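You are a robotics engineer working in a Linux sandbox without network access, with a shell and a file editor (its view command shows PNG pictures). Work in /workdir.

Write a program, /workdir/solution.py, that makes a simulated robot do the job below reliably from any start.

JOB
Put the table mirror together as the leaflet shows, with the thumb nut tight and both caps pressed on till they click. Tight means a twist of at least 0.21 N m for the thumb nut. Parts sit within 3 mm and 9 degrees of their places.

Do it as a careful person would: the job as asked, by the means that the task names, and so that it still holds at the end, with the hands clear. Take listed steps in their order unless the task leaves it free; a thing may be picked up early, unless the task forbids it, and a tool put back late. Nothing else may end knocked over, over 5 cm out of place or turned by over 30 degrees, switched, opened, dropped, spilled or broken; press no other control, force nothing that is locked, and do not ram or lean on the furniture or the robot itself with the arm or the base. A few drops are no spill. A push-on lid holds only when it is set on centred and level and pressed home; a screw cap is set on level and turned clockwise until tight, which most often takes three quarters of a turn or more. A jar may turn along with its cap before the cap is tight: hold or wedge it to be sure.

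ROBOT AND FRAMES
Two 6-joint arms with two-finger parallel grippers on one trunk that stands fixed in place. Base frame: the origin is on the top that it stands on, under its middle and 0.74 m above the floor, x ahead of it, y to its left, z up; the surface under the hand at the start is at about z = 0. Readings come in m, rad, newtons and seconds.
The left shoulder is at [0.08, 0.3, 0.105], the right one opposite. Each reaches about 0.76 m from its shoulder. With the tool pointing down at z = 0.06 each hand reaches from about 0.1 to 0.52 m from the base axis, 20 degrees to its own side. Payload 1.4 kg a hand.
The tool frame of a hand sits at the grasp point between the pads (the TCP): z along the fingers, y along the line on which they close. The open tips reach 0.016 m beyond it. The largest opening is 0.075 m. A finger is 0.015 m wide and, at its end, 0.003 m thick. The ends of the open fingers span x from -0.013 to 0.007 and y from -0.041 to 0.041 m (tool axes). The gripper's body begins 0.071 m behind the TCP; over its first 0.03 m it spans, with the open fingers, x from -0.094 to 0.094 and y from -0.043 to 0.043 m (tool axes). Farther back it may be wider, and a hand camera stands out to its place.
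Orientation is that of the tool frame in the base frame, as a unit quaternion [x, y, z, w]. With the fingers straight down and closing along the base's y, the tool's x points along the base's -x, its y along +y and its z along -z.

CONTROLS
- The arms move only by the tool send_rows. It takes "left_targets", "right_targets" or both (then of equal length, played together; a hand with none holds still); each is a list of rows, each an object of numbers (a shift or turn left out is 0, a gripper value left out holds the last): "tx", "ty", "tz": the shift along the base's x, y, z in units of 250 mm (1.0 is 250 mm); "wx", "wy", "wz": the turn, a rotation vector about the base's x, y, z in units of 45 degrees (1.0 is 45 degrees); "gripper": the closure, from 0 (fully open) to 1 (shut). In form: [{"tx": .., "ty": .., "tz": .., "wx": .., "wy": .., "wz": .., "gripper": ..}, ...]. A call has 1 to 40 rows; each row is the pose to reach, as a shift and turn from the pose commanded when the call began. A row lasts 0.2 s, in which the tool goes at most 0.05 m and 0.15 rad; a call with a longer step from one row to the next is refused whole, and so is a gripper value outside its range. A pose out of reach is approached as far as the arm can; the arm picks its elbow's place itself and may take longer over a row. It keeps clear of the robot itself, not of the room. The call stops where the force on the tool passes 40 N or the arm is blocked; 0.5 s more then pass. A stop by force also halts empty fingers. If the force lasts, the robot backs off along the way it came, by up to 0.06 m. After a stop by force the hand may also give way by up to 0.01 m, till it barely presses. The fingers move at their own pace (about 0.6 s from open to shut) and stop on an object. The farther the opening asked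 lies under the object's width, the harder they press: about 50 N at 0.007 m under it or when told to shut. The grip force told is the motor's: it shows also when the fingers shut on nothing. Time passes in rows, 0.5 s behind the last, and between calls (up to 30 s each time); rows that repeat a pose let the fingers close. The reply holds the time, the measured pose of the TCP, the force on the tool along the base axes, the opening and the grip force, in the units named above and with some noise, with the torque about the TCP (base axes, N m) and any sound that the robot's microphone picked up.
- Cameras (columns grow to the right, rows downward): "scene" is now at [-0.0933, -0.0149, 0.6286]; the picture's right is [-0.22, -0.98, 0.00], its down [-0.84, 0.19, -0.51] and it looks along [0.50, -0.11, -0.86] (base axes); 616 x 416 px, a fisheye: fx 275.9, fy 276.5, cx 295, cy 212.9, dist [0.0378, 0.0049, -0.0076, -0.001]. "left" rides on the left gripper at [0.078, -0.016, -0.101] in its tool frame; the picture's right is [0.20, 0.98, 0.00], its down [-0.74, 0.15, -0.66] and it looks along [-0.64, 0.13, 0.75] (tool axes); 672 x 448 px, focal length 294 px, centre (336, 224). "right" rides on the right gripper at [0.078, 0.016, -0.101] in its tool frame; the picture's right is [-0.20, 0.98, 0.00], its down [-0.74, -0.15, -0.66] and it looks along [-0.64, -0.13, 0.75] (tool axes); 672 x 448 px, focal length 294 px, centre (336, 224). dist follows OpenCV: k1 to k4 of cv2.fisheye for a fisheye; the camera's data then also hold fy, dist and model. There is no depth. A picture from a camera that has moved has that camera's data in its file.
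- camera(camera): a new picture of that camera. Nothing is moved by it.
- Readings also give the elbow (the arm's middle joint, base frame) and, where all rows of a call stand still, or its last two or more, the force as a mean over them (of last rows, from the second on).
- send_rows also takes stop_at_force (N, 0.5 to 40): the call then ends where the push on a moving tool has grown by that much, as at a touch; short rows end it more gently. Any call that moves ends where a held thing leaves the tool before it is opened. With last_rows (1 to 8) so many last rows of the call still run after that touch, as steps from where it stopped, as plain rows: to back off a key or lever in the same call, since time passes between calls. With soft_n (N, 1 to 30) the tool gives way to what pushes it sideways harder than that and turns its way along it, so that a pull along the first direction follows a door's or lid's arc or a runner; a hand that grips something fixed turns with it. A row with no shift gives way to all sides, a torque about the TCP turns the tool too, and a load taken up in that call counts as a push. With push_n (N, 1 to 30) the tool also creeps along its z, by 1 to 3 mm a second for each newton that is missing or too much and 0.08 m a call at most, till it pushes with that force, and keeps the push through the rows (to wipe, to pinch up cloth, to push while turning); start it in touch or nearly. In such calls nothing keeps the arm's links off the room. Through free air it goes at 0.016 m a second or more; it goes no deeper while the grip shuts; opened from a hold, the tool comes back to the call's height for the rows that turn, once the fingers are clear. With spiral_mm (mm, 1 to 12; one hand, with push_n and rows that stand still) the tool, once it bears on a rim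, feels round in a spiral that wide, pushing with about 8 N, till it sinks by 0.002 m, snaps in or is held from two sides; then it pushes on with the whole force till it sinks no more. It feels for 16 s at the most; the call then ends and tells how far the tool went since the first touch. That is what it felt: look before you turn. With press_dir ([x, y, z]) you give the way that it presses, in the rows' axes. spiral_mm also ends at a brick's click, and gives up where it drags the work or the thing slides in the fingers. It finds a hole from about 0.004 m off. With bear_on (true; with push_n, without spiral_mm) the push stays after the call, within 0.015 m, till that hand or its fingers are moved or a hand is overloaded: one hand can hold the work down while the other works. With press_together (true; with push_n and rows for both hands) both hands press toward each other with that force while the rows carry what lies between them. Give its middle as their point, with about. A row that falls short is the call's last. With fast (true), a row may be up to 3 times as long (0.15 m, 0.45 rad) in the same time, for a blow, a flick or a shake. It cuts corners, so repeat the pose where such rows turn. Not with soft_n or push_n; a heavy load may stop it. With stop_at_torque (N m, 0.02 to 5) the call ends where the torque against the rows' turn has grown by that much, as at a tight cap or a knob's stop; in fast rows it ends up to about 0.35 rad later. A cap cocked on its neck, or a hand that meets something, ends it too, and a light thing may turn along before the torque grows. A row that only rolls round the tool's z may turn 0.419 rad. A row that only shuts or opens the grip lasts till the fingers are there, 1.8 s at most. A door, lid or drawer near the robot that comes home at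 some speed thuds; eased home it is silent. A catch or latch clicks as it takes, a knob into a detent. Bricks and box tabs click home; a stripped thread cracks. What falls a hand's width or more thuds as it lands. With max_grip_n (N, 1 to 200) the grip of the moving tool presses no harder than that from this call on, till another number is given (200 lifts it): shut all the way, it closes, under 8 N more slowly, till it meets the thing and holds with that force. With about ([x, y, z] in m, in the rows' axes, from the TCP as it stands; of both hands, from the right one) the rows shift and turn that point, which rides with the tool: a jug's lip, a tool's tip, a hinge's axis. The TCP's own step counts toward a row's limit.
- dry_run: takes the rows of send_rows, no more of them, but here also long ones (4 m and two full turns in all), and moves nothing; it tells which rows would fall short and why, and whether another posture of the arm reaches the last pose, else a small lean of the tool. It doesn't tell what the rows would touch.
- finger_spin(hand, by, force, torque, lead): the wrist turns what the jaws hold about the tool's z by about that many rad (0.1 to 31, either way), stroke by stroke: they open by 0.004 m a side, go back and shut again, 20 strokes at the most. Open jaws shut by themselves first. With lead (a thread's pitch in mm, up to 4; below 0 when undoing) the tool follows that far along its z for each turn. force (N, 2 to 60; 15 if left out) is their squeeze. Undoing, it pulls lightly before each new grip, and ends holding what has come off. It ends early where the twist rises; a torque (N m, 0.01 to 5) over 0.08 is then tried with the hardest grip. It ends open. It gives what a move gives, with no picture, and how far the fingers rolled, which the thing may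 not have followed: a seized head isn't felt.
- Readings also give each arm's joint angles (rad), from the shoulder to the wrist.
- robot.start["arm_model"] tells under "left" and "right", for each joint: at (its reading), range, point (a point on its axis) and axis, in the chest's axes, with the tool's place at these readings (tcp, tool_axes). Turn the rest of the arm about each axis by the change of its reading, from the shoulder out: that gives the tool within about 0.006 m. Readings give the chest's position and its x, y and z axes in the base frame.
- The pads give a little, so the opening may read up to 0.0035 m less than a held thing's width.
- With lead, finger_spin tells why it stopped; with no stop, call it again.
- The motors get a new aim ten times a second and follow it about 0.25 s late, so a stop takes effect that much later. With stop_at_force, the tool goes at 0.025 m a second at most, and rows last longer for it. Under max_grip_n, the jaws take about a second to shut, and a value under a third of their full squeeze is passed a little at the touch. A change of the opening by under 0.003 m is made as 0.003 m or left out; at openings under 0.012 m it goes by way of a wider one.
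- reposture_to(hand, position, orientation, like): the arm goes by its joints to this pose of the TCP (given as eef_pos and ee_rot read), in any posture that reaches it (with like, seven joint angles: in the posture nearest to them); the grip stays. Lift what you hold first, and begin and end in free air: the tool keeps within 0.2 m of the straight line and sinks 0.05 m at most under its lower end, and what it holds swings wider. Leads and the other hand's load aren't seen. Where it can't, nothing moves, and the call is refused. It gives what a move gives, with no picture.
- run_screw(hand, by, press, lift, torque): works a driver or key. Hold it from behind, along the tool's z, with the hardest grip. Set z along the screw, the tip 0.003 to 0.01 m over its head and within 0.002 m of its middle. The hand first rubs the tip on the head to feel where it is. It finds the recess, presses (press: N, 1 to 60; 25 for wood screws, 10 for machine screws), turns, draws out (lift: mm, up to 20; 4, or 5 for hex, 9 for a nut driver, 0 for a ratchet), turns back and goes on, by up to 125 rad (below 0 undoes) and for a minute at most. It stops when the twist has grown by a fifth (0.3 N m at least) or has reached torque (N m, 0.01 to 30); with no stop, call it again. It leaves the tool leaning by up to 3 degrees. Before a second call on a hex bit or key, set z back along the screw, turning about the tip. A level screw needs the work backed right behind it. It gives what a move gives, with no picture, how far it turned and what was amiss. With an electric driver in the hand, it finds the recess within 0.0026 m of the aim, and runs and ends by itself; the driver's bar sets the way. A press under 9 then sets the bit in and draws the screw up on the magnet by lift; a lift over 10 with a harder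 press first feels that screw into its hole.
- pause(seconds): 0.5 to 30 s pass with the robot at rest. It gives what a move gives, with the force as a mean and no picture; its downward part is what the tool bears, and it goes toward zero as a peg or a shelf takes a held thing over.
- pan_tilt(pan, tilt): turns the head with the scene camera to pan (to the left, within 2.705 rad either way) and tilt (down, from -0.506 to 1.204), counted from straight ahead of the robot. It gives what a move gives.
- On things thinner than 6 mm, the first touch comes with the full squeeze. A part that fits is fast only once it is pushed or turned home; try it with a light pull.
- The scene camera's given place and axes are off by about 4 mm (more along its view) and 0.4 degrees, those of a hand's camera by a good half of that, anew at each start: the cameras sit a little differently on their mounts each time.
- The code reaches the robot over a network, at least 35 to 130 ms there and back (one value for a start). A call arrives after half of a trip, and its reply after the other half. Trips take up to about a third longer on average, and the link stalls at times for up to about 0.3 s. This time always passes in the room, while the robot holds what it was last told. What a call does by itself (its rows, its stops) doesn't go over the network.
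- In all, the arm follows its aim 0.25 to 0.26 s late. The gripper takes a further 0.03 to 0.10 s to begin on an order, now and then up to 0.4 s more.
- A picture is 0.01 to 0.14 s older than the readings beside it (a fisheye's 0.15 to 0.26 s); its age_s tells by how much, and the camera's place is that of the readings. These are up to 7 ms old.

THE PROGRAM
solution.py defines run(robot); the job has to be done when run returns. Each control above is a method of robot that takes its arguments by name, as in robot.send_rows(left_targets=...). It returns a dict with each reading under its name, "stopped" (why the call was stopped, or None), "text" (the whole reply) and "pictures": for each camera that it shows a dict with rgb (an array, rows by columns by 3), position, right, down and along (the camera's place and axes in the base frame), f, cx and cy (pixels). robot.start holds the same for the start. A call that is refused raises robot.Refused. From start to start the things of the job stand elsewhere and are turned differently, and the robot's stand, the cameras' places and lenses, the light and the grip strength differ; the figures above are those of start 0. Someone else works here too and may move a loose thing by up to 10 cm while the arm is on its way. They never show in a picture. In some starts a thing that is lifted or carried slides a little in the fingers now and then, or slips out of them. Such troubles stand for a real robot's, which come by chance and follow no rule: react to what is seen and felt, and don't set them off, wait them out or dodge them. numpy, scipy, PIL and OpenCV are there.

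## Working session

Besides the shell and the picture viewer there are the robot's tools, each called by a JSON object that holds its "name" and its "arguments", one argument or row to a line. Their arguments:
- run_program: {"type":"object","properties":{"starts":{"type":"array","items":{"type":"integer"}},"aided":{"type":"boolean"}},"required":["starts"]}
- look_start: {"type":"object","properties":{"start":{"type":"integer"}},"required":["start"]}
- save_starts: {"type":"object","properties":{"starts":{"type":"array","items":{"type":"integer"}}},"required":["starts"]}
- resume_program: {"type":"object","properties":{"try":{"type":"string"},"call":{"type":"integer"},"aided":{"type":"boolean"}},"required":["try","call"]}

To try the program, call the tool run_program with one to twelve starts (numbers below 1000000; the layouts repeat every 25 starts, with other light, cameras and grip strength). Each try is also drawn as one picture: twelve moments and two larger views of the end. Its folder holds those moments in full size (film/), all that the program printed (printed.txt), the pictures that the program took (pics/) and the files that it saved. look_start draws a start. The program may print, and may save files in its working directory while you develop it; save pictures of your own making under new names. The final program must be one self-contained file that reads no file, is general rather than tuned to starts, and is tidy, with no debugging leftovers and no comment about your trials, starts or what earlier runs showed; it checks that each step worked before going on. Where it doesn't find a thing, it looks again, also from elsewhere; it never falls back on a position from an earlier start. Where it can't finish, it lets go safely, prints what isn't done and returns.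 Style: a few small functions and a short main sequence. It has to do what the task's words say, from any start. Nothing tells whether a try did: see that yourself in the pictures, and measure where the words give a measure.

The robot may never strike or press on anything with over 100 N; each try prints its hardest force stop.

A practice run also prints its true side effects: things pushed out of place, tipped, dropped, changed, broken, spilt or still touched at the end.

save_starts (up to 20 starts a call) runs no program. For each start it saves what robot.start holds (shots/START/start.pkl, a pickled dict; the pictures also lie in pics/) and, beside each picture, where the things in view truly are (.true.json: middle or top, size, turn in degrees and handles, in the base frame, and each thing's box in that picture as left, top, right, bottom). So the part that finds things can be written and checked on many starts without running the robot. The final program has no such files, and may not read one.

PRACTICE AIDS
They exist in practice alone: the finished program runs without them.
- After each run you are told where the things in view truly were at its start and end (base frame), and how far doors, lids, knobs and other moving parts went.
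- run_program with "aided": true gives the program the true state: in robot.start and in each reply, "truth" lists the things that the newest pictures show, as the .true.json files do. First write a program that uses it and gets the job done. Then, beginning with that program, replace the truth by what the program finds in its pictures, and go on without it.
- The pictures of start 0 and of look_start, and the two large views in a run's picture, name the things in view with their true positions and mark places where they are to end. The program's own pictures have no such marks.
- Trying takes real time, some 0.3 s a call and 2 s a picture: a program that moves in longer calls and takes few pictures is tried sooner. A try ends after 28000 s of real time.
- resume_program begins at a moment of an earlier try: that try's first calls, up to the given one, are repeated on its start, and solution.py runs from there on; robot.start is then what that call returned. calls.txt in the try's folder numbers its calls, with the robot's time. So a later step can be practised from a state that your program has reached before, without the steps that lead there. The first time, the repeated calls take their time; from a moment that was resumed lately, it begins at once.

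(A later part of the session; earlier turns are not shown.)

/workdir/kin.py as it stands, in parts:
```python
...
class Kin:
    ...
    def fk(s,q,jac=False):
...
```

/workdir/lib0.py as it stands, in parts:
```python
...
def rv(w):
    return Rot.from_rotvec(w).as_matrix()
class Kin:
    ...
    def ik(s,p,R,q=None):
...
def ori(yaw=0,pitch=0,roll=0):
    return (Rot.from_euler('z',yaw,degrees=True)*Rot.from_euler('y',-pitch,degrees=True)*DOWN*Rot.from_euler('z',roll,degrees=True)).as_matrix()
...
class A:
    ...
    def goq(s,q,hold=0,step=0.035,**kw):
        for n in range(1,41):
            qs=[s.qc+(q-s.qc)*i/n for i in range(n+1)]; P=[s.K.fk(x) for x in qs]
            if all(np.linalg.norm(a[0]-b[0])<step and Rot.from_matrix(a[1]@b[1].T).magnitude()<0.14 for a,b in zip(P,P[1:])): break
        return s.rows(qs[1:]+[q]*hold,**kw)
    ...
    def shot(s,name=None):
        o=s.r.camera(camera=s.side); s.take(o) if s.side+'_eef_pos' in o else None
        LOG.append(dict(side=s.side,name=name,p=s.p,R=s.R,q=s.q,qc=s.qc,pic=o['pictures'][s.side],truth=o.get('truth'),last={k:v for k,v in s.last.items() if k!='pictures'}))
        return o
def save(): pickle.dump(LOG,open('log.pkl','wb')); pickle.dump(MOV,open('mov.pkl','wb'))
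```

```bash
cd /workdir; python3 -c "import matplotlib; print(matplotlib.__version__)"; which gcc g++ cc; pip list 2>/dev/null | head -40; python3 - <<'E'
import pickle,numpy as np
np.set_printoptions(precision=0,suppress=True,linewidth=170)
for r in ('006_start5','006_start30'):
  M=pickle.load(open(f'/workdir/runs/{r}/mov.pkl','rb'))
  for m in M[:29]:
    print(len(m['qs']),'dcmd',(m['qs'][-1]-m['qc0'])*1e3,'moved',(m['q']-m['q0'])*1e3,'lag',(m['qs'][-1]-m['q'])*1e3,(m['q_later']-m['q'])*1e3 if 'q_later' in m else '',m['F'])
E
```

```text
3 dcmd [  36. -312.  -19.  -32.   24.   26.] moved [  31. -302.  -13.  -16.   14.   19.] lag [  5. -10.  -6. -16.  10.   7.]  [-0.3, -1.1, -1.3]
4 dcmd [  10. -225.   96. -307.   23.   -3.] moved [   2. -232.   74. -288.   16.    2.] lag [ 13.  -3.  16. -35.  17.   2.]  [0.0, -0.6, 2.3]
11 dcmd [ 110.  -69. -138. -193.  251.  826.] moved [ 119.  -66. -107. -207.  256.  818.] lag [  3.  -6. -15. -21.  12.   9.] [0. 0. 0. 0. 0. 0.] [0.4, -1.6, -1.4]
1 dcmd [8. 8. 8. 8. 8. 8.] moved [ 8.  0. -2. -2.  9.  2.] lag [  3.   2.  -5. -11.  11.  15.]  [0.2, -1.0, -0.8]
1 dcmd [8. 8. 8. 8. 8. 8.] moved [16.  0.  2.  2. 19. 14.] lag [-5. 10.  1. -5.  0.  9.]  [-0.7, 0.4, 0.8]
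1 dcmd [8. 8. 8. 8. 8. 8.] moved [2. 8. 2. 0. 2. 9.] lag [ 1. 10.  7.  3.  6.  8.]  [-0.1, -1.4, 3.0]
1 dcmd [8. 8. 8. 8. 8. 8.] moved [10.  7.  7.  0. 10.  7.] lag [-1. 11.  8. 11.  4.  9.]  [0.3, -0.7, 0.6]
1 dcmd [8. 8. 8. 8. 8. 8.] moved [2. 7. 9. 0. 2. 7.] lag [ 5. 12.  7. 19. 10. 10.]  [-0.2, -0.6, 1.2]
1 dcmd [8. 8. 8. 8. 8. 8.] moved [12. 11.  3.  8. 12.  7.] lag [ 1.  9. 12. 19.  6. 11.]  [1.0, -1.2, 1.2]
1 dcmd [8. 8. 8. 8. 8. 8.] moved [5. 9. 9. 9. 6. 5.] lag [ 4.  8. 11. 18.  8. 14.]  [0.8, -0.2, 0.8]
1 dcmd [8. 8. 8. 8. 8. 8.] moved [ 4. 10.  7.  7.  1.  7.] lag [ 8.  6. 12. 19. 15. 15.]  [0.1, -1.5, 0.9]
15 dcmd [   79.  -144.   181.   -57.  -131. -1538.] moved [   84.  -127.   174.   -14.  -106. -1508.] lag [  3. -11.  19. -24. -10. -15.] [0. 0. 0. 0. 0. 0.] [1.4, -0.8, 2.0]
1 dcmd [-8.  8. -8.  8. -8. -8.] moved [ -2.   0.   0.   0.  -9. -12.] lag [ -3.  -3.  11. -16.  -9. -11.]  [0.5, 1.3, 2.3]
1 dcmd [-8.  8. -8.  8. -8. -8.] moved [ 0.  0.  0.  0. -2. -4.] lag [-11.   5.   3.  -8. -15. -15.]  [-0.6, -0.2, -0.2]
1 dcmd [-8.  8. -8.  8. -8. -8.] moved [-18.   5.   0.   2. -19. -14.] lag [-1.  8. -5. -2. -4. -9.]  [0.1, 0.8, -1.3]
1 dcmd [-8.  8. -8.  8. -8. -8.] moved [-5.  9.  0.  0. -7. -9.] lag [ -4.   7. -13.   6.  -5.  -8.]  [-0.9, 1.4, -2.9]
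1 dcmd [-8.  8. -8.  8. -8. -8.] moved [-12.  10.  -8.   2. -12.  -8.] lag [  0.   5. -13.  12.  -1.  -8.]  [-1.2, 0.6, -2.9]
1 dcmd [-8.  8. -8.  8. -8. -8.] moved [ 0.  4.  0.  0. -3. -4.] lag [ -8.   9. -21.  20.  -6. -12.]  [-0.6, 0.3, -2.8]
1 dcmd [-8.  8. -8.  8. -8. -8.] moved [ -7.  15. -13.  10.  -4.  -8.] lag [ -9.   2. -16.  18. -10. -12.]  [-0.2, 0.8, -3.6]
1 dcmd [-8.  8. -8.  8. -8. -8.] moved [-7.  4. -5.  5. -7. -7.] lag [-10.   6. -19.  21. -11. -13.]  [-1.2, 0.4, -2.7]
11 dcmd [-251.  -56. -156.  191.   -2.  943.] moved [-250.  -53. -162.  199.   -3.  919.] lag [-10.   2. -13.  12. -10.  11.] [0. 0. 0. 0. 0. 0.] [0.1, 1.3, -2.3]
1 dcmd [-8. -8.  8.  8.  8. -8.] moved [-6.  0.  0.  4.  1.  0.] lag [-12.  -6.  -5.  16.  -3.   3.]  [0.3, 0.3, -0.6]
1 dcmd [-8. -8.  8.  8.  8. -8.] moved [ -7. -17.   2.   3.   2.   0.] lag [-13.   3.   1.  21.   3.  -5.]  [0.5, 1.0, 1.8]
1 dcmd [-8. -8.  8.  8.  8. -8.] moved [-11.  -2.   0.  11.   4.  -1.] lag [-10.  -3.   9.  18.   7. -12.]  [0.6, -0.5, 1.8]
1 dcmd [-8. -8.  8.  8.  8. -8.] moved [-14.  -7.   5.   8.   7.  -6.] lag [ -4.  -4.  12.  18.   8. -14.]  [0.7, 1.2, 2.4]
1 dcmd [-8. -8.  8.  8.  8. -8.] moved [ -5.  -7.   9.   6.   3. -12.] lag [ -7.  -5.  11.  20.  13. -10.]  [0.9, 1.2, 1.8]
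1 dcmd [-8. -8.  8.  8.  8. -8.] moved [ -9. -12.  12.   8.  11. -10.] lag [-6. -1.  7. 20. 10. -8.]  [0.5, 0.5, 2.0]
1 dcmd [-8. -8.  8.  8.  8. -8.] moved [-12.  -9.   7.   9.   3.  -7.] lag [-2.  0.  8. 19. 15. -9.]  [0.4, 1.0, 2.2]
1 dcmd [-8. -8.  8.  8.  8. -8.] moved [-7. -3.  3. 12. 10. -4.] lag [ -3.  -5.  13.  15.  13. -13.]  [-0.1, 1.2, 2.3]
3 dcmd [  35. -312.  -20.  -31.   24.   25.] moved [  26. -298.  -16.  -14.   14.    8.] lag [  9. -14.  -4. -17.  10.  17.]  [-1.8, -0.6, -1.3]
4 dcmd [  10. -225.   96. -307.   23.   -3.] moved [   7. -229.   75. -290.   21.    2.] lag [ 11. -10.  17. -34.  11.  12.]  [0.6, -0.8, 1.5]
11 dcmd [ 110.  -69. -138. -193.  251.  826.] moved [ 124.  -72. -107. -209.  260.  827.] lag [ -3.  -7. -14. -18.   2.  10.] [ 0.  0. -1.  0.  0.  0.] [0.0, -1.6, -1.5]
1 dcmd [8. 8. 8. 8. 8. 8.] moved [3. 0. 0. 0. 4. 6.] lag [  2.   1.  -5. -10.   6.  12.]  [0.4, -1.4, -1.1]
1 dcmd [8. 8. 8. 8. 8. 8.] moved [4. 2. 0. 0. 3. 7.] lag [ 6.  7.  3. -2. 11. 13.]  [-0.5, -1.5, 0.5]
1 dcmd [8. 8. 8. 8. 8. 8.] moved [3. 7. 1. 2. 5. 5.] lag [11.  8. 10.  4. 14. 16.]  [0.5, -0.8, 0.8]
1 dcmd [8. 8. 8. 8. 8. 8.] moved [11.  9.  6.  0.  7.  7.] lag [ 8.  7. 12. 12. 15. 17.]  [1.5, -0.7, 2.0]
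1 dcmd [8. 8. 8. 8. 8. 8.] moved [ 1.  5. 14.  0.  4.  5.] lag [15. 10.  6. 20. 19. 20.]  [0.1, -1.4, 2.1]
1 dcmd [8. 8. 8. 8. 8. 8.] moved [14. 11.  0. 10. 10. 11.] lag [ 9.  7. 14. 18. 17. 17.]  [0.3, -1.5, 1.7]
1 dcmd [8. 8. 8. 8. 8. 8.] moved [14.  8. 10.  9. 18. 15.] lag [ 3.  7. 12. 17.  7. 10.]  [-0.1, -1.0, 2.1]
1 dcmd [8. 8. 8. 8. 8. 8.] moved [ 0. 12.  0. 14.  1.  6.] lag [11.  3. 20. 11. 14. 12.]  [0.7, -1.4, 1.5]
15 dcmd [   79.  -144.   181.   -57.  -131. -1538.] moved [   86.  -136.   190.   -26.  -110. -1512.] lag [  4.  -5.  11. -20.  -7. -14.] [ 0.  0.  0. -2. -1. -2.] [1.5, -0.4, 2.8]
1 dcmd [-8.  8. -8.  8. -8. -8.] moved [ -4.   0.   0.   0.  -7. -10.] lag [ -0.   3.   3. -10.  -7. -10.]  [0.4, 0.3, 0.5]
1 dcmd [-8.  8. -8.  8. -8. -8.] moved [-1.  2.  0.  0. -9. -9.] lag [-7.  9. -5. -2. -6. -9.]  [-1.4, 0.6, 0.3]
1 dcmd [-8.  8. -8.  8. -8. -8.] moved [-9.  9.  0.  2. -7. -9.] lag [ -6.   8. -13.   4.  -7.  -8.]  [-0.4, 0.5, -1.4]
1 dcmd [-8.  8. -8.  8. -8. -8.] moved [-7.  9. -1.  0. -5. -8.] lag [ -7.   7. -20.  12. -10.  -8.]  [-1.2, 1.1, -2.0]
1 dcmd [-8.  8. -8.  8. -8. -8.] moved [-14.  10. -11.   1. -16.  -6.] lag [ -1.   5. -17.  19.  -2. -10.]  [-1.0, 1.8, -2.9]
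1 dcmd [-8.  8. -8.  8. -8. -8.] moved [-5.  7. -7. 11. -5. -7.] lag [ -4.   6. -18.  16.  -5. -11.]  [-0.5, 0.8, -3.2]
1 dcmd [-8.  8. -8.  8. -8. -8.] moved [ -7.   9.  -9.   7.  -7. -10.] lag [ -5.   5. -17.  17.  -6.  -9.]  [-1.1, 1.6, -3.5]
1 dcmd [-8.  8. -8.  8. -8. -8.] moved [ 0.  1. -1.  3.  0. -2.] lag [-13.  12. -24.  22. -14. -15.]  [-1.0, 0.4, -3.3]
11 dcmd [-251.  -56. -156.  191.   -2.  943.] moved [-257.  -40. -166.  196.   -9.  918.] lag [ -7.  -5. -14.  16.  -7.  10.] [0. 0. 0. 0. 0. 0.] [0.1, 0.2, -2.5]
1 dcmd [-8. -8.  8.  8.  8. -8.] moved [-7. -3.  0.  5.  0.  0.] lag [ -8. -10.  -6.  19.   1.   2.]  [1.1, -0.5, -1.2]
1 dcmd [-8. -8.  8.  8.  8. -8.] moved [-14. -18.   2.   2.   2.   0.] lag [-2.  0.  0. 25.  7. -6.]  [1.2, 1.3, 1.5]
1 dcmd [-8. -8.  8.  8.  8. -8.] moved [-15.  -5.   0.  14.   0.  -8.] lag [ 5. -3.  8. 19. 15. -6.]  [0.6, 1.1, 2.1]
1 dcmd [-8. -8.  8.  8.  8. -8.] moved [-13.  -7.   3.   8.   2.  -9.] lag [10. -4. 13. 19. 21. -5.]  [0.6, 0.9, 1.9]
1 dcmd [-8. -8.  8.  8.  8. -8.] moved [ 0. -5.  9.  9. 15. -5.] lag [ 2. -7. 12. 18. 14. -8.]  [0.1, 0.1, 1.6]
1 dcmd [-8. -8.  8.  8.  8. -8.] moved [-3. -5.  3.  9. 14. -4.] lag [ -3. -10.  17.  17.   8. -12.]  [0.7, 0.8, 1.3]
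1 dcmd [-8. -8.  8.  8.  8. -8.] moved [-16.  -7.   9.   9.   2. -14.] lag [  5. -11.  16.  16.  14.  -6.]  [-0.3, 1.1, 1.2]
1 dcmd [-8. -8.  8.  8.  8. -8.] moved [-14. -11.   9.   5.   0. -12.] lag [11. -8. 15. 19. 22. -2.]  [0.5, 1.8, 1.3]Traceback (most recent call last):
  File "<string>", line 1, in <module>
    import matplotlib; print(matplotlib.__version__)
    ^^^^^^^^^^^^^^^^^
ModuleNotFoundError: No module named 'matplotlib'
which: no gcc in (/usr/local/sbin:/usr/local/bin:/usr/sbin:/usr/bin:/sbin:/bin)
which: no g++ in (/usr/local/sbin:/usr/local/bin:/usr/sbin:/usr/bin:/sbin:/bin)
which: no cc in (/usr/local/sbin:/usr/local/bin:/usr/sbin:/usr/bin:/sbin:/bin)
```

```bash
cd /workdir; python3 - <<'E'
import pickle,numpy as np
from kin import *
np.set_printoptions(precision=1,suppress=True,linewidth=170)
K=Kin(pickle.load(open('shots/5/start.pkl','rb')),'right')
for r in ('006_start5','006_start30'):
  M=pickle.load(open(f'/workdir/runs/{r}/mov.pkl','rb'))
  S=[];Lg=[];Js=[]
  for i,m in enumerate(M[2:]):
    if i%9>=6:
      S.append(np.sign(m['qs'][-1]-m['qc0'])); Lg.append(m['qs'][-1]-m['q']); Js.append(K.fk(m['q'],True)[2])
  S=np.array(S);Lg=np.array(Lg)*1e3
  fit=np.array([np.polyfit(S[:,j],Lg[:,j],1) for j in range(6)]); print(fit.T)
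  res=Lg-S*fit[:,0]-fit[:,1]; print('std',res.std(0))
  C=np.array([J@x for J,x in zip(Js,res)]); print('cart',C.std(0)); print(C[:24])
  print('fk vs read',np.array([K.fk(m['q'])[0]-m['p'] for m in M]).std(0)*1e3)
  print([round(b['t']-a['t'],2) for a,b in zip(M[:20],M[1:21])])
E
```

```text
[[ 6.1  8.4 15.8 19.7 11.2 12.6]
 [-1.7 -0.7 -2.4 -0.2 -1.2  0.5]]
std [3.1 3.6 3.9 3.1 3.4 2.3]
cart [0.6 0.6 0.8 2.3 3.  2.5]
[[ 0.4 -0.3  0.2  0.2 -0.   1.4]
 [ 0.3  0.4  1.2  2.6 -3.6  1.2]
 [-0.3  0.4  1.3 -0.  -4.5 -1.3]
 [ 0.3 -1.   1.  -3.1 -2.4 -5.2]
 [-0.8 -0.9  1.   0.  -5.7 -2.9]
 [-0.4 -0.9  0.7 -1.3 -1.7 -2.5]
 [ 1.7  0.4  0.4  3.6  2.2 -1. ]
 [ 2.1  0.4  0.1 -0.1  3.5 -0.5]
 [ 1.7  0.3 -0.1 -2.3  0.5  2.4]
 [ 0.1  0.4 -0.  -1.9  0.5  2.3]
 [-0.2 -0.3 -1.  -0.9 -0.1 -2.8]
 [-0.1 -0.  -2.2  0.4  0.6  1.3]
 [ 0.  -0.4  0.1 -3.9  1.8 -2.6]
 [-0.3 -1.2 -0.4 -0.8 -1.3 -4.2]
 [-0.7 -1.1 -0.7 -1.9  1.3 -5.8]
 [-1.4  0.1 -0.1 -4.1 -1.9 -1.4]
 [-1.5 -0.3 -0.4  0.1 -3.   2.7]
 [-0.5  0.4  0.2 -1.5 -3.9 -0.1]
 [-0.1  0.7  0.4 -0.2 -1.   5.2]
 [-0.5  0.7 -0.9 -0.2  4.8  3.8]
 [-0.1  0.1  0.6  0.2  1.4  3.9]
 [-1.  -0.2  0.9  1.2  1.2  2.6]
 [-0.7 -0.4 -0.3 -0.1  0.7 -1.9]
 [-0.7 -0.5  0.4 -1.5  3.8 -4.4]]
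fk vs read [0.2 0.2 0.3]
[1.5, 2.9, 2.4, 0.9, 0.8, 0.9, 0.9, 0.8, 0.9, 0.8, 3.7, 2.5, 0.8, 0.9, 0.8, 1.1, 0.9, 0.8, 0.9, 2.9]
[[ 6.   8.4 15.4 18.2 10.8 12.2]
 [ 1.6 -1.9 -1.  -0.5  2.1  1.6]]
std [4.8 3.9 4.2 3.2 4.2 3. ]
cart [0.8 0.9 0.8 2.3 2.6 2.4]
[[ 0.1 -0.2  0.1  0.9 -0.6 -3.9]
 [ 0.3 -0.6  0.8  0.2 -1.5  2. ]
 [-0.   0.8 -0.  -1.  -4.5  3. ]
 [ 0.2 -0.5  1.2 -1.4 -4.7 -2.5]
 [-0.1 -0.6  0.8  0.5 -3.5 -3.8]
 [ 0.9 -1.6  0.9 -1.2  2.3 -1.9]
 [ 0.3  1.1 -1.2  2.1  3.3  6.2]
 [ 0.6  2.1 -0.4  3.1 -1.   5.9]
 [ 0.7  2.2 -1.   1.9  3.3  3.1]
 [ 0.1  1.2 -0.7 -3.3  0.6  3.6]
 [-0.1  1.5  0.5 -1.1 -4.4 -0.2]
 [-0.5  1.8  0.9 -1.4 -1.6 -0.5]
 [-0.  -1.1  0.2 -0.7 -4.2 -2. ]
 [-0.2 -1.2 -1.  -2.2 -1.7 -3.3]
 [-0.8 -0.5 -0.5 -3.9 -3.4 -1.9]
 [-1.2 -0.4  1.  -4.5  0.3 -0.8]
 [-2.  -0.5  0.9 -4.  -1.5 -0.8]
 [-1.5 -0.7  1.  -0.2 -2.   0.9]
 [-1.  -0.3  0.8  1.9 -0.5  0.7]
 [-0.7  1.2  0.2 -1.1  0.8  3.2]
 [-0.7  0.1  0.9  3.  -1.8 -0. ]
 [-0.8  0.6  1.4  5.  -4.   4.5]
 [-0.3 -0.3  1.6  3.3 -1.8 -3.6]
 [-1.8 -0.6 -1.1  2.2 -0.8 -2. ]]
fk vs read [0.2 0.2 0.3]
[1.3, 2.8, 2.3, 0.7, 0.8, 0.7, 0.8, 0.8, 0.7, 0.8, 3.5, 2.4, 0.8, 0.7, 0.8, 0.7, 0.8, 0.8, 0.7, 2.8]
```

```bash
cd /workdir; cat >> lib0.py <<'E'
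DB=np.array([6,8.4,15.6,19,11,12.4])*1e-3
def goc(s,q,n=1,**kw):
    for i in range(n):
        e=q-s.q; mv=np.abs(e)>0.002
        if i and not mv.any(): break
        lag=s.qc-s.q
        qc=np.where(mv,q+np.sign(e)*np.where((np.sign(lag)==np.sign(e))&(i>0),np.maximum(np.abs(lag),DB*0.7),DB),s.qc)
        qc=np.clip(qc,s.K.lim[:,0]+0.005,s.K.lim[:,1]-0.005)
        o=s.goq(qc,**kw)
    return o
def to(s,p,R,n=1,**kw):
    q,m=s.K.ik(np.array(p),R,s.q)
    if m<0.01: print('UNREACHABLE',p,m,q); return
    return goc(s,q,n,**kw)
A.goc=goc; A.to=to
def rad(s,p):
    return np.degrees(np.arctan2(p[1]-(0.3 if s.side=='left' else -0.3),p[0]-0.06))
def view(s,P,zmin,pitch,roll,name,safe=0.21,dyaw=0):
    P=np.array(P,float); al=np.array([-0.5,0.11*(1 if s.side=='left' else -1),0.86]); cam=np.array([0.078,-0.016*(1 if s.side=='left' else -1),-0.101])
    R=ori(rad(s,P)+dyaw,0,roll); R=rv(-np.radians(pitch)*np.array([-np.sin(np.radians(rad(s,P))),np.cos(np.radians(rad(s,P))),0]))@R
    for D in np.arange(0.1,0.5,0.005):
        p=P-R@(al*D+cam)
        if p[2]>=zmin: break
    q,m=s.K.ik(p,R,s.q)
    if m<0.02: print('no view',name,pitch,roll); return
    s.goc(q); s.shot(name)
A.view=view
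E
cat lib0.py > solution.py; cat >> solution.py <<'E'
def run(robot):
    T={}
    for t in robot.start['truth']: T.setdefault(t['name'].split()[-1],[]).append(np.array(t['centre']))
    R=A(robot,'right');L=A(robot,'left')
    L.to([0.37,0.31,0.19],ori(0,20))
    R.to([0.3,-0.29,0.2],ori(0,20))
    for pitch,roll in ((25,0),(25,70),(25,-70),(50,0),(25,-110),(25,110)):
        R.view(T['mirror'][0]+[0,0,0.0],0.19,pitch,roll,'mirror')
    R.to([0.25,-0.2,0.2],ori(0,20))
    R.to([0.25,-0.1,0.12],ori(30,10))
    for n in ('cap','nut'):
      for pitch,roll in ((0,0),(0,60),(30,0),(-20,0)):
        R.view(T[n][0],0.045,pitch,roll,n)
    R.to([0.3,-0.1,0.15],ori(30,20))
    for pitch,roll in ((5,0),(5,60),(5,-60),(35,0)):
        R.view(T['foot'][0]+[0,0,0.02],0.11,pitch,roll,'foot')
    R.to([0.4,-0.05,0.12],ori(30,30))
    for pitch,roll in ((20,0),(45,0)):
        R.view(T['column'][0],0.075,pitch,roll,'column')
    R.to([0.3,-0.1,0.2],ori(30,30))
    R.to([0.25,-0.3,0.2],ori(0,20))
    for pitch,roll in ((10,0),(10,70),(10,-70),(40,0),(0,110),(0,-110)):
        L.view((T['post'][0]+T['post'][1])/2,0.14,pitch,roll,'post')
    L.to([0.25,0.35,0.15],ori(0,10))
    for pitch,roll in ((0,0),(0,60),(0,-60),(0,100),(-15,0)):
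        L.view(T['crossbar'][0],0.07,pitch,roll,'bar')
    save()
E
cat > sheet.py <<'E'
import pickle,sys
from PIL import Image,ImageDraw
L=pickle.load(open(f'runs/{sys.argv[1]}/log.pkl','rb'))
idx=eval(sys.argv[2]); crop=eval(sys.argv[3]) if len(sys.argv)>3 else (0,0,672,448); sc=float(sys.argv[4]) if len(sys.argv)>4 else 1
w,h=int((crop[2]-crop[0])*sc),int((crop[3]-crop[1])*sc); nc=max(1,min(len(idx),1700//w))
im=Image.new('RGB',(w*nc,h*((len(idx)-1)//nc+1)))
for k,i in enumerate(idx):
    a=Image.fromarray(L[i]['pic']['rgb']).crop(crop).resize((w,h),Image.BICUBIC).rotate(180); ImageDraw.Draw(a).text((3,3),f"{i} {L[i]['name']}",fill='yellow')
    im.paste(a,(w*(k%nc),h*(k//nc)))
im.save('/tmp/a.png')
E
```

```text
(no output)
```

{"name": "run_program", "arguments": {
  "starts": [5],
  "aided": true
}}

```text
start 5: the program ran to its end; ended at 85 s after 59 calls; force stops 0; side effects: none; picture: runs/007_start5/film.png
truly, at the start (base frame, m): mirror foot middle [0.315, 0.068, 0.044], turned 157.0 degrees; cream column middle [0.457, 0.033, 0.025], turned 91.0 degrees; crossbar middle [0.21, 0.377, 0.016], turned 160.0 degrees; forked post middle [0.391, 0.253, 0.059], turned -90.0 degrees; forked post middle [0.396, 0.187, 0.059], turned -90.0 degrees; round mirror middle [0.396, -0.24, 0.08], turned -90.0 degrees; thumb nut middle [0.348, -0.072, 0.008], turned 11.0 degrees; post cap middle [0.323, -0.126, 0.009], turned -134.0 degrees; post cap middle [0.194, 0.116, 0.009], turned -33.0 degrees; leaflet middle [0.636, 0.029, 0.133], turned -92.0 degrees
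truly, at the end (base frame, m): mirror foot middle [0.315, 0.068, 0.044], turned 157.0 degrees; cream column middle [0.457, 0.033, 0.025], turned 91.0 degrees; crossbar middle [0.21, 0.377, 0.016], turned 160.0 degrees; forked post middle [0.396, 0.253, 0.059], turned -90.0 degrees; forked post middle [0.396, 0.187, 0.059], turned -90.0 degrees; round mirror middle [0.396, -0.242, 0.08], turned -90.0 degrees; thumb nut middle [0.348, -0.072, 0.008], turned 11.0 degrees; post cap middle [0.323, -0.126, 0.009], turned -134.0 degrees; post cap middle [0.194, 0.116, 0.009], turned -33.0 degrees
no view mirror 50 0
no view mirror 25 110
no view cap -20 0
no view nut -20 0
no view foot 5 0
no view post 0 -110
!! None t: 81.7
left_eef_pos: [0.1841, 0.3676, 0.0761]
left_ee_rot: [-0.228, 0.974, 0.003, 0.009]
left_ft_force: [2.8, 2.2, 0.8]
left_moment: [0.03, -0.02, 0.01]
left_grip_width: 0.0749
left_finger_force: 0.1
left_joint angles: [-0.487, -0.344, 0.0, 2.299, 1.168, 1.573, -0.028]
left_elbow: [-0.001, 0.268, 0.354]
left hand out of reach, approached as far as the arm can: row 9 (row 9: the arm would meet the robot's body; short by 0.003 m and 0.105 rad)
right_eef_pos: [0.2456, -0.3, 0.1985]
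right_ee_rot: [-0.001, 0.986, 0.0, 0.168]
right_ft_force: [1.4, 0.4, 0.3]
right_moment: [0.0, -0.05, -0.03]
right_grip_width: 0.0749
right_finger_force: 0.1
right_joint angles: [0.0, -0.417, 0.0, 1.852, 1.37, 1.569, -0.002]
right_elbow: [-0.027, -0.3, 0.3459]
left joints allow a turn about the tool's z of: [0.0, -1.92]
chest position: [-0.0001, -0.0, 0.1052]
chest axes: [[1.0, 0.0, 0.0], [0.0, 1.0, 0.0], [0.0, 0.0, 1.0]]
head pan, tilt: [-0.031, 1.145]
```

```bash
cd /workdir; python3 sheet.py 007_start5 "range(0,4)"; cp /tmp/a.png /tmp/a1.png;  python3 sheet.py 007_start5 "range(4,15)" "(168,0,504,280)" 1.25; cp /tmp/a.png /tmp/a2.png; python3 -c "
import pickle
print([(i,l['name']) for i,l in enumerate(pickle.load(open('runs/007_start5/log.pkl','rb')))])"
```

```text
[(0, 'mirror'), (1, 'mirror'), (2, 'mirror'), (3, 'mirror'), (4, 'cap'), (5, 'cap'), (6, 'cap'), (7, 'nut'), (8, 'nut'), (9, 'nut'), (10, 'foot'), (11, 'foot'), (12, 'foot'), (13, 'column'), (14, 'column'), (15, 'post'), (16, 'post'), (17, 'post'), (18, 'post'), (19, 'post'), (20, 'bar'), (21, 'bar'), (22, 'bar'), (23, 'bar'), (24, 'bar')]
```

View /tmp/a1.png

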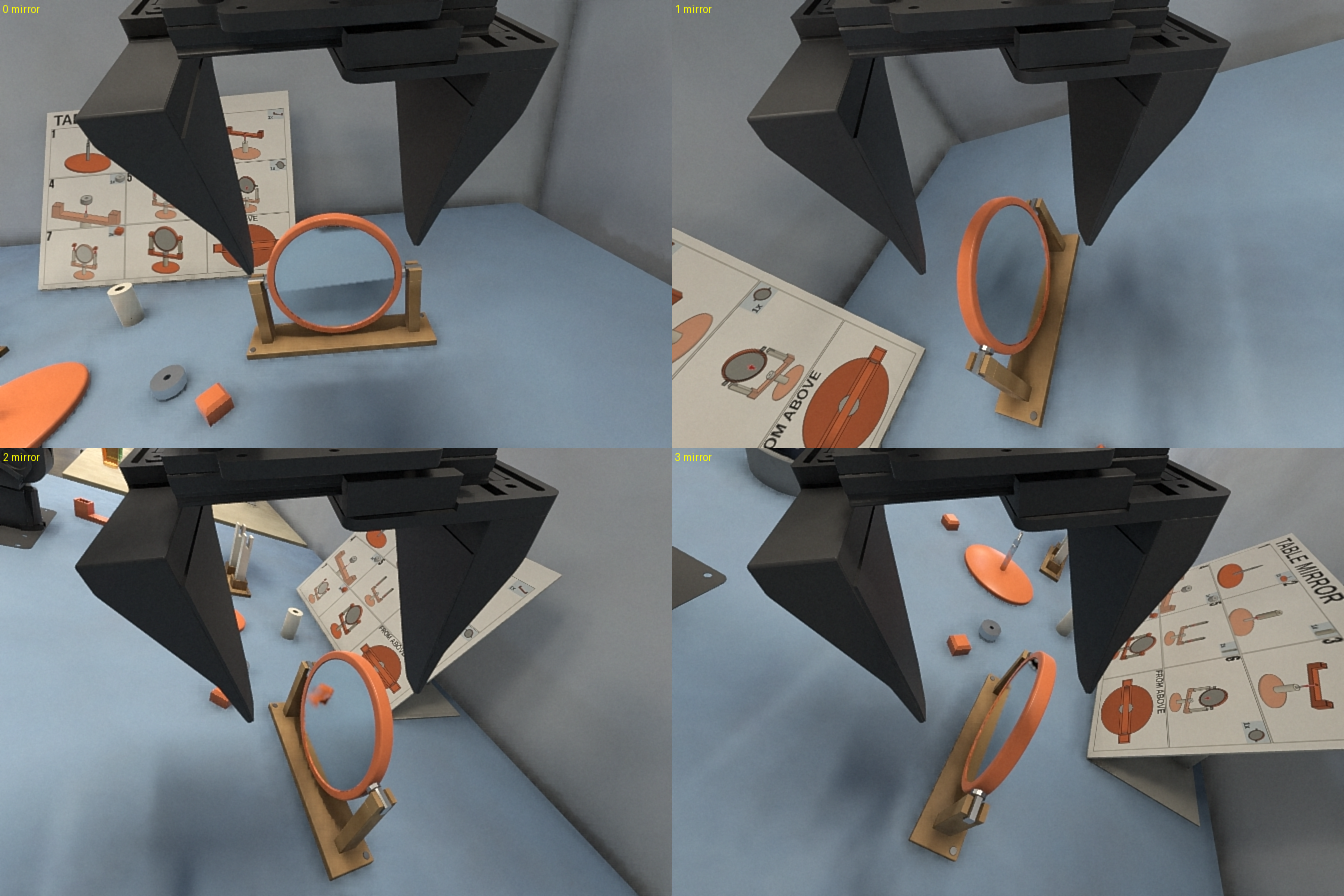

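View /tmp/a2.png

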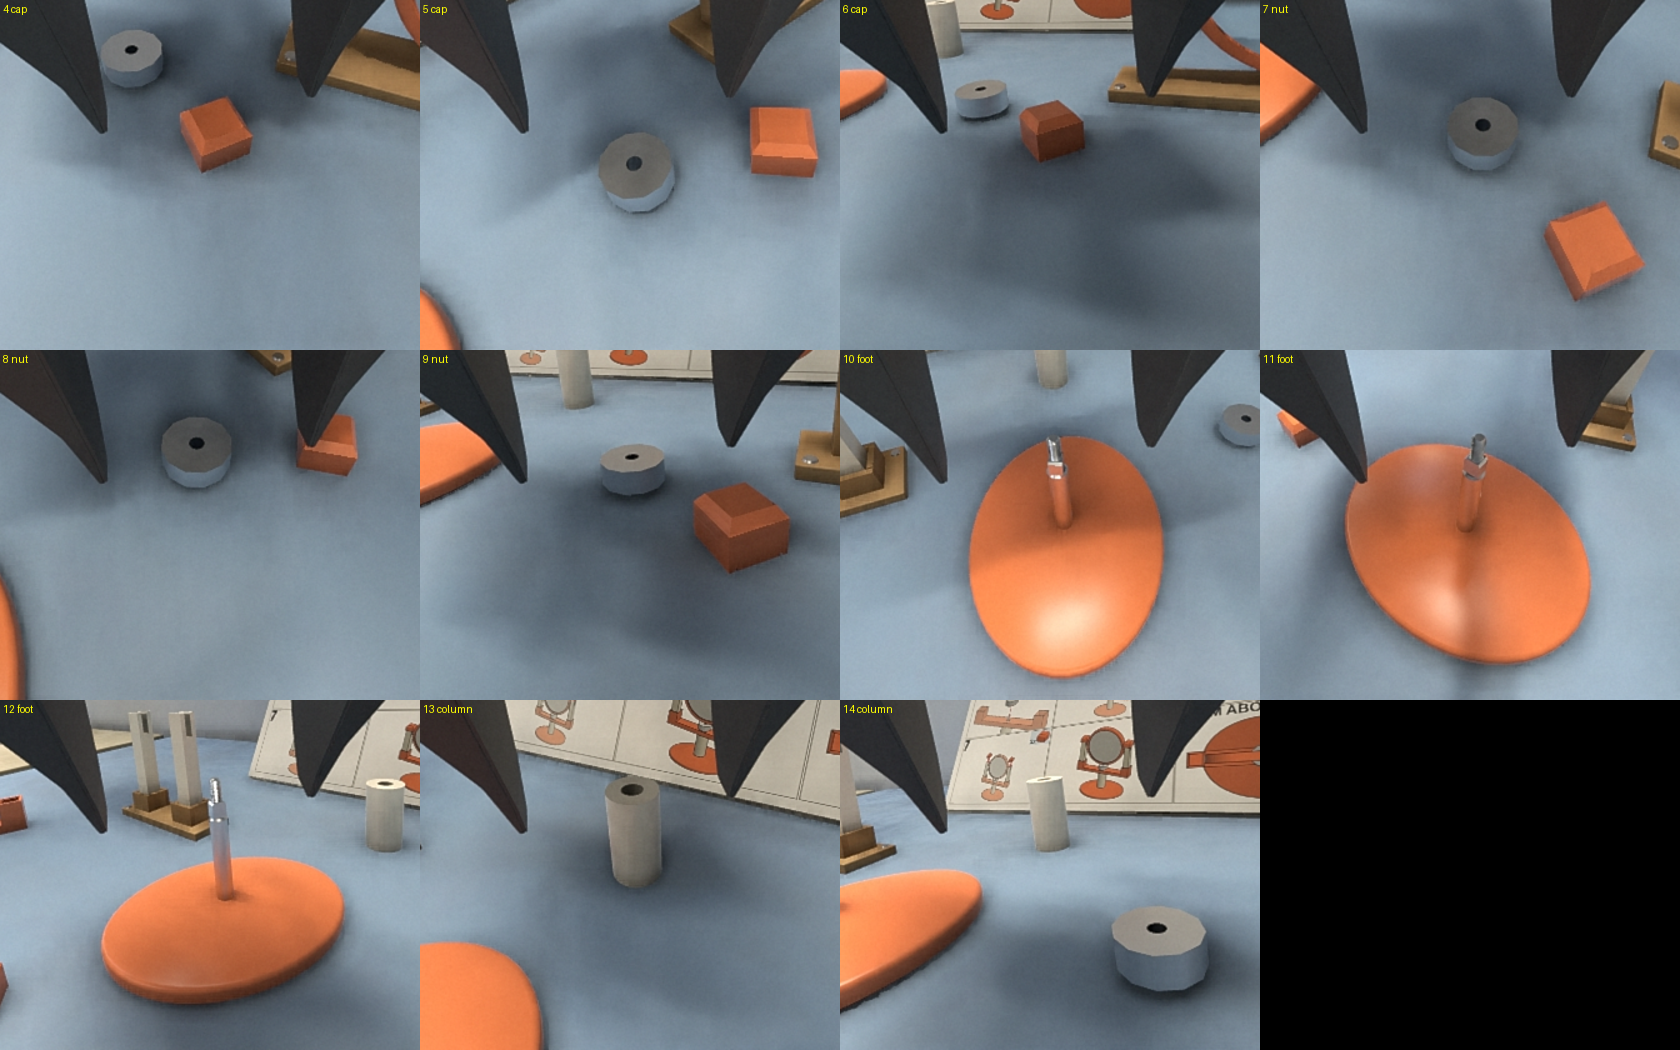

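```bash
cd /workdir; python3 sheet.py 007_start5 "range(15,24)" "(112,0,560,300)" 1.25; python3 -c "
import pickle,numpy as np
np.set_printoptions(precision=3,suppress=True,linewidth=170)
for i,l in enumerate(pickle.load(open('runs/007_start5/log.pkl','rb'))): print(i,l['name'],l['p'],l['q'],((l['qc']-l['q'])*1e3).round(),l['pic']['age_s'])"
```

```text
0 mirror [ 0.26  -0.249  0.192] [ 0.26  -0.435  1.904  1.244  1.602  0.073] [ 17.  -0.  15. -33.  20.  25.] 0.023
1 mirror [ 0.327 -0.195  0.19 ] [ 0.244 -0.271  1.861  1.117  1.595  1.258] [ -9.   7. -21. -13.  -8.  34.] 0.031
2 mirror [ 0.313 -0.307  0.189] [ 0.117 -0.389  1.937  1.168  1.539 -1.248] [ -8.  -9.  12.  13.  -5. -42.] 0.04
3 mirror [ 0.36  -0.3    0.193] [ 0.126 -0.333  1.948  1.093  1.553 -1.965] [  0.   6.  12. -15.   5. -18.] 0.023
4 cap [ 0.319 -0.127  0.046] [0.59  0.353 1.726 1.058 1.576 0.017] [ -7.  19. -29. -12. -16. -25.] 0.029
5 cap [ 0.353 -0.091  0.051] [0.508 0.298 1.777 0.878 1.527 0.867] [-34.  -7.  38. 146.  33.  88.] 0.038
6 cap [ 0.292 -0.142  0.044] [ 0.6   -0.209  2.377  0.463  1.585  0.026] [  4. -16.  14. -22.   4. -27.] 0.045
7 nut [ 0.348 -0.066  0.048] [0.681 0.541 1.435 1.126 1.573 0.007] [ -0.  17. -26.  60. -13. -14.] 0.044
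8 nut [ 0.336 -0.073  0.043] [0.586 0.506 1.525 1.164 1.566 0.939] [ -7. -29.  14. -12.  -6.  36.] 0.043
9 nut [ 0.316 -0.092  0.041] [0.684 0.002 2.197 0.447 1.581 0.031] [  3. -18.  15. -37.   6. -34.] 0.038
10 foot [0.3   0.068 0.114] [0.908 0.719 0.887 1.447 1.567 0.97 ] [  0.  23. -38.  28. -13.  27.] 0.034
11 foot [0.313 0.055 0.105] [ 1.037  0.71   0.937  1.417  1.58  -0.955] [  5. -19.   3.  -6.   8. -34.] 0.042
12 foot [0.272 0.016 0.105] [ 0.988  0.061  1.901  0.6    1.588 -0.003] [ -9. -20.  17. -39.   5.  32.] 0.023
13 column [0.426 0.014 0.078] [0.709 0.681 1.1   1.    1.574 0.014] [  6.  17. -33.  39. -11. -17.] 0.042
14 column [ 0.341 -0.046  0.064] [0.744 0.    2.197 0.227 1.602 0.031] [  3. -21.  16. -74.  10.  12.] 0.055
15 post [0.349 0.221 0.142] [0.264 0.099 1.639 1.216 1.571 0.023] [  4.   9.  22. -13.  15.  15.] 0.043
16 post [0.368 0.254 0.138] [ 0.283  0.054  1.719  1.201  1.578 -1.152] [  6. -21.  15. -13.  12. -36.] 0.047
17 post [0.366 0.196 0.142] [0.202 0.096 1.662 1.213 1.569 1.166] [ -8.  15. -19.  12. -15.  33.] 0.033
18 post [0.213 0.24  0.14 ] [ 0.461 -0.918  2.37   1.009  1.71   0.188] [ -5. -11.  15. -22.   9. -35.] 0.026
19 post [0.403 0.25  0.143] [ 0.265  0.23   1.494  1.417  1.567 -1.862] [ -3.   7. -10.  15.  -7. -37.] 0.047
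20 bar [0.197 0.365 0.072] [-0.45  -0.269  2.269  1.148  1.567  0.012] [ -8.  10.   6. -18.  15.  22.] 0.045
21 bar [0.193 0.379 0.074] [-0.316 -0.339  2.311  1.178  1.571 -0.869] [  1.  -6.  11.  12.  11. -38.] 0.03
22 bar [0.215 0.364 0.073] [-0.597 -0.305  2.286  1.152  1.576  0.902] [ -7.   6. -14.  -9.   6.  34.] 0.052
23 bar [0.184 0.368 0.076] [-0.487 -0.344  2.299  1.168  1.573 -0.028] [  194.   -87.    76.    56.   -13. -1554.] 0.043
24 bar [0.198 0.352 0.075] [-0.597 -0.215  2.244  1.391  1.627  1.578] [  144.   282.  -197.   -90.   -71. -1551.] 0.033
```

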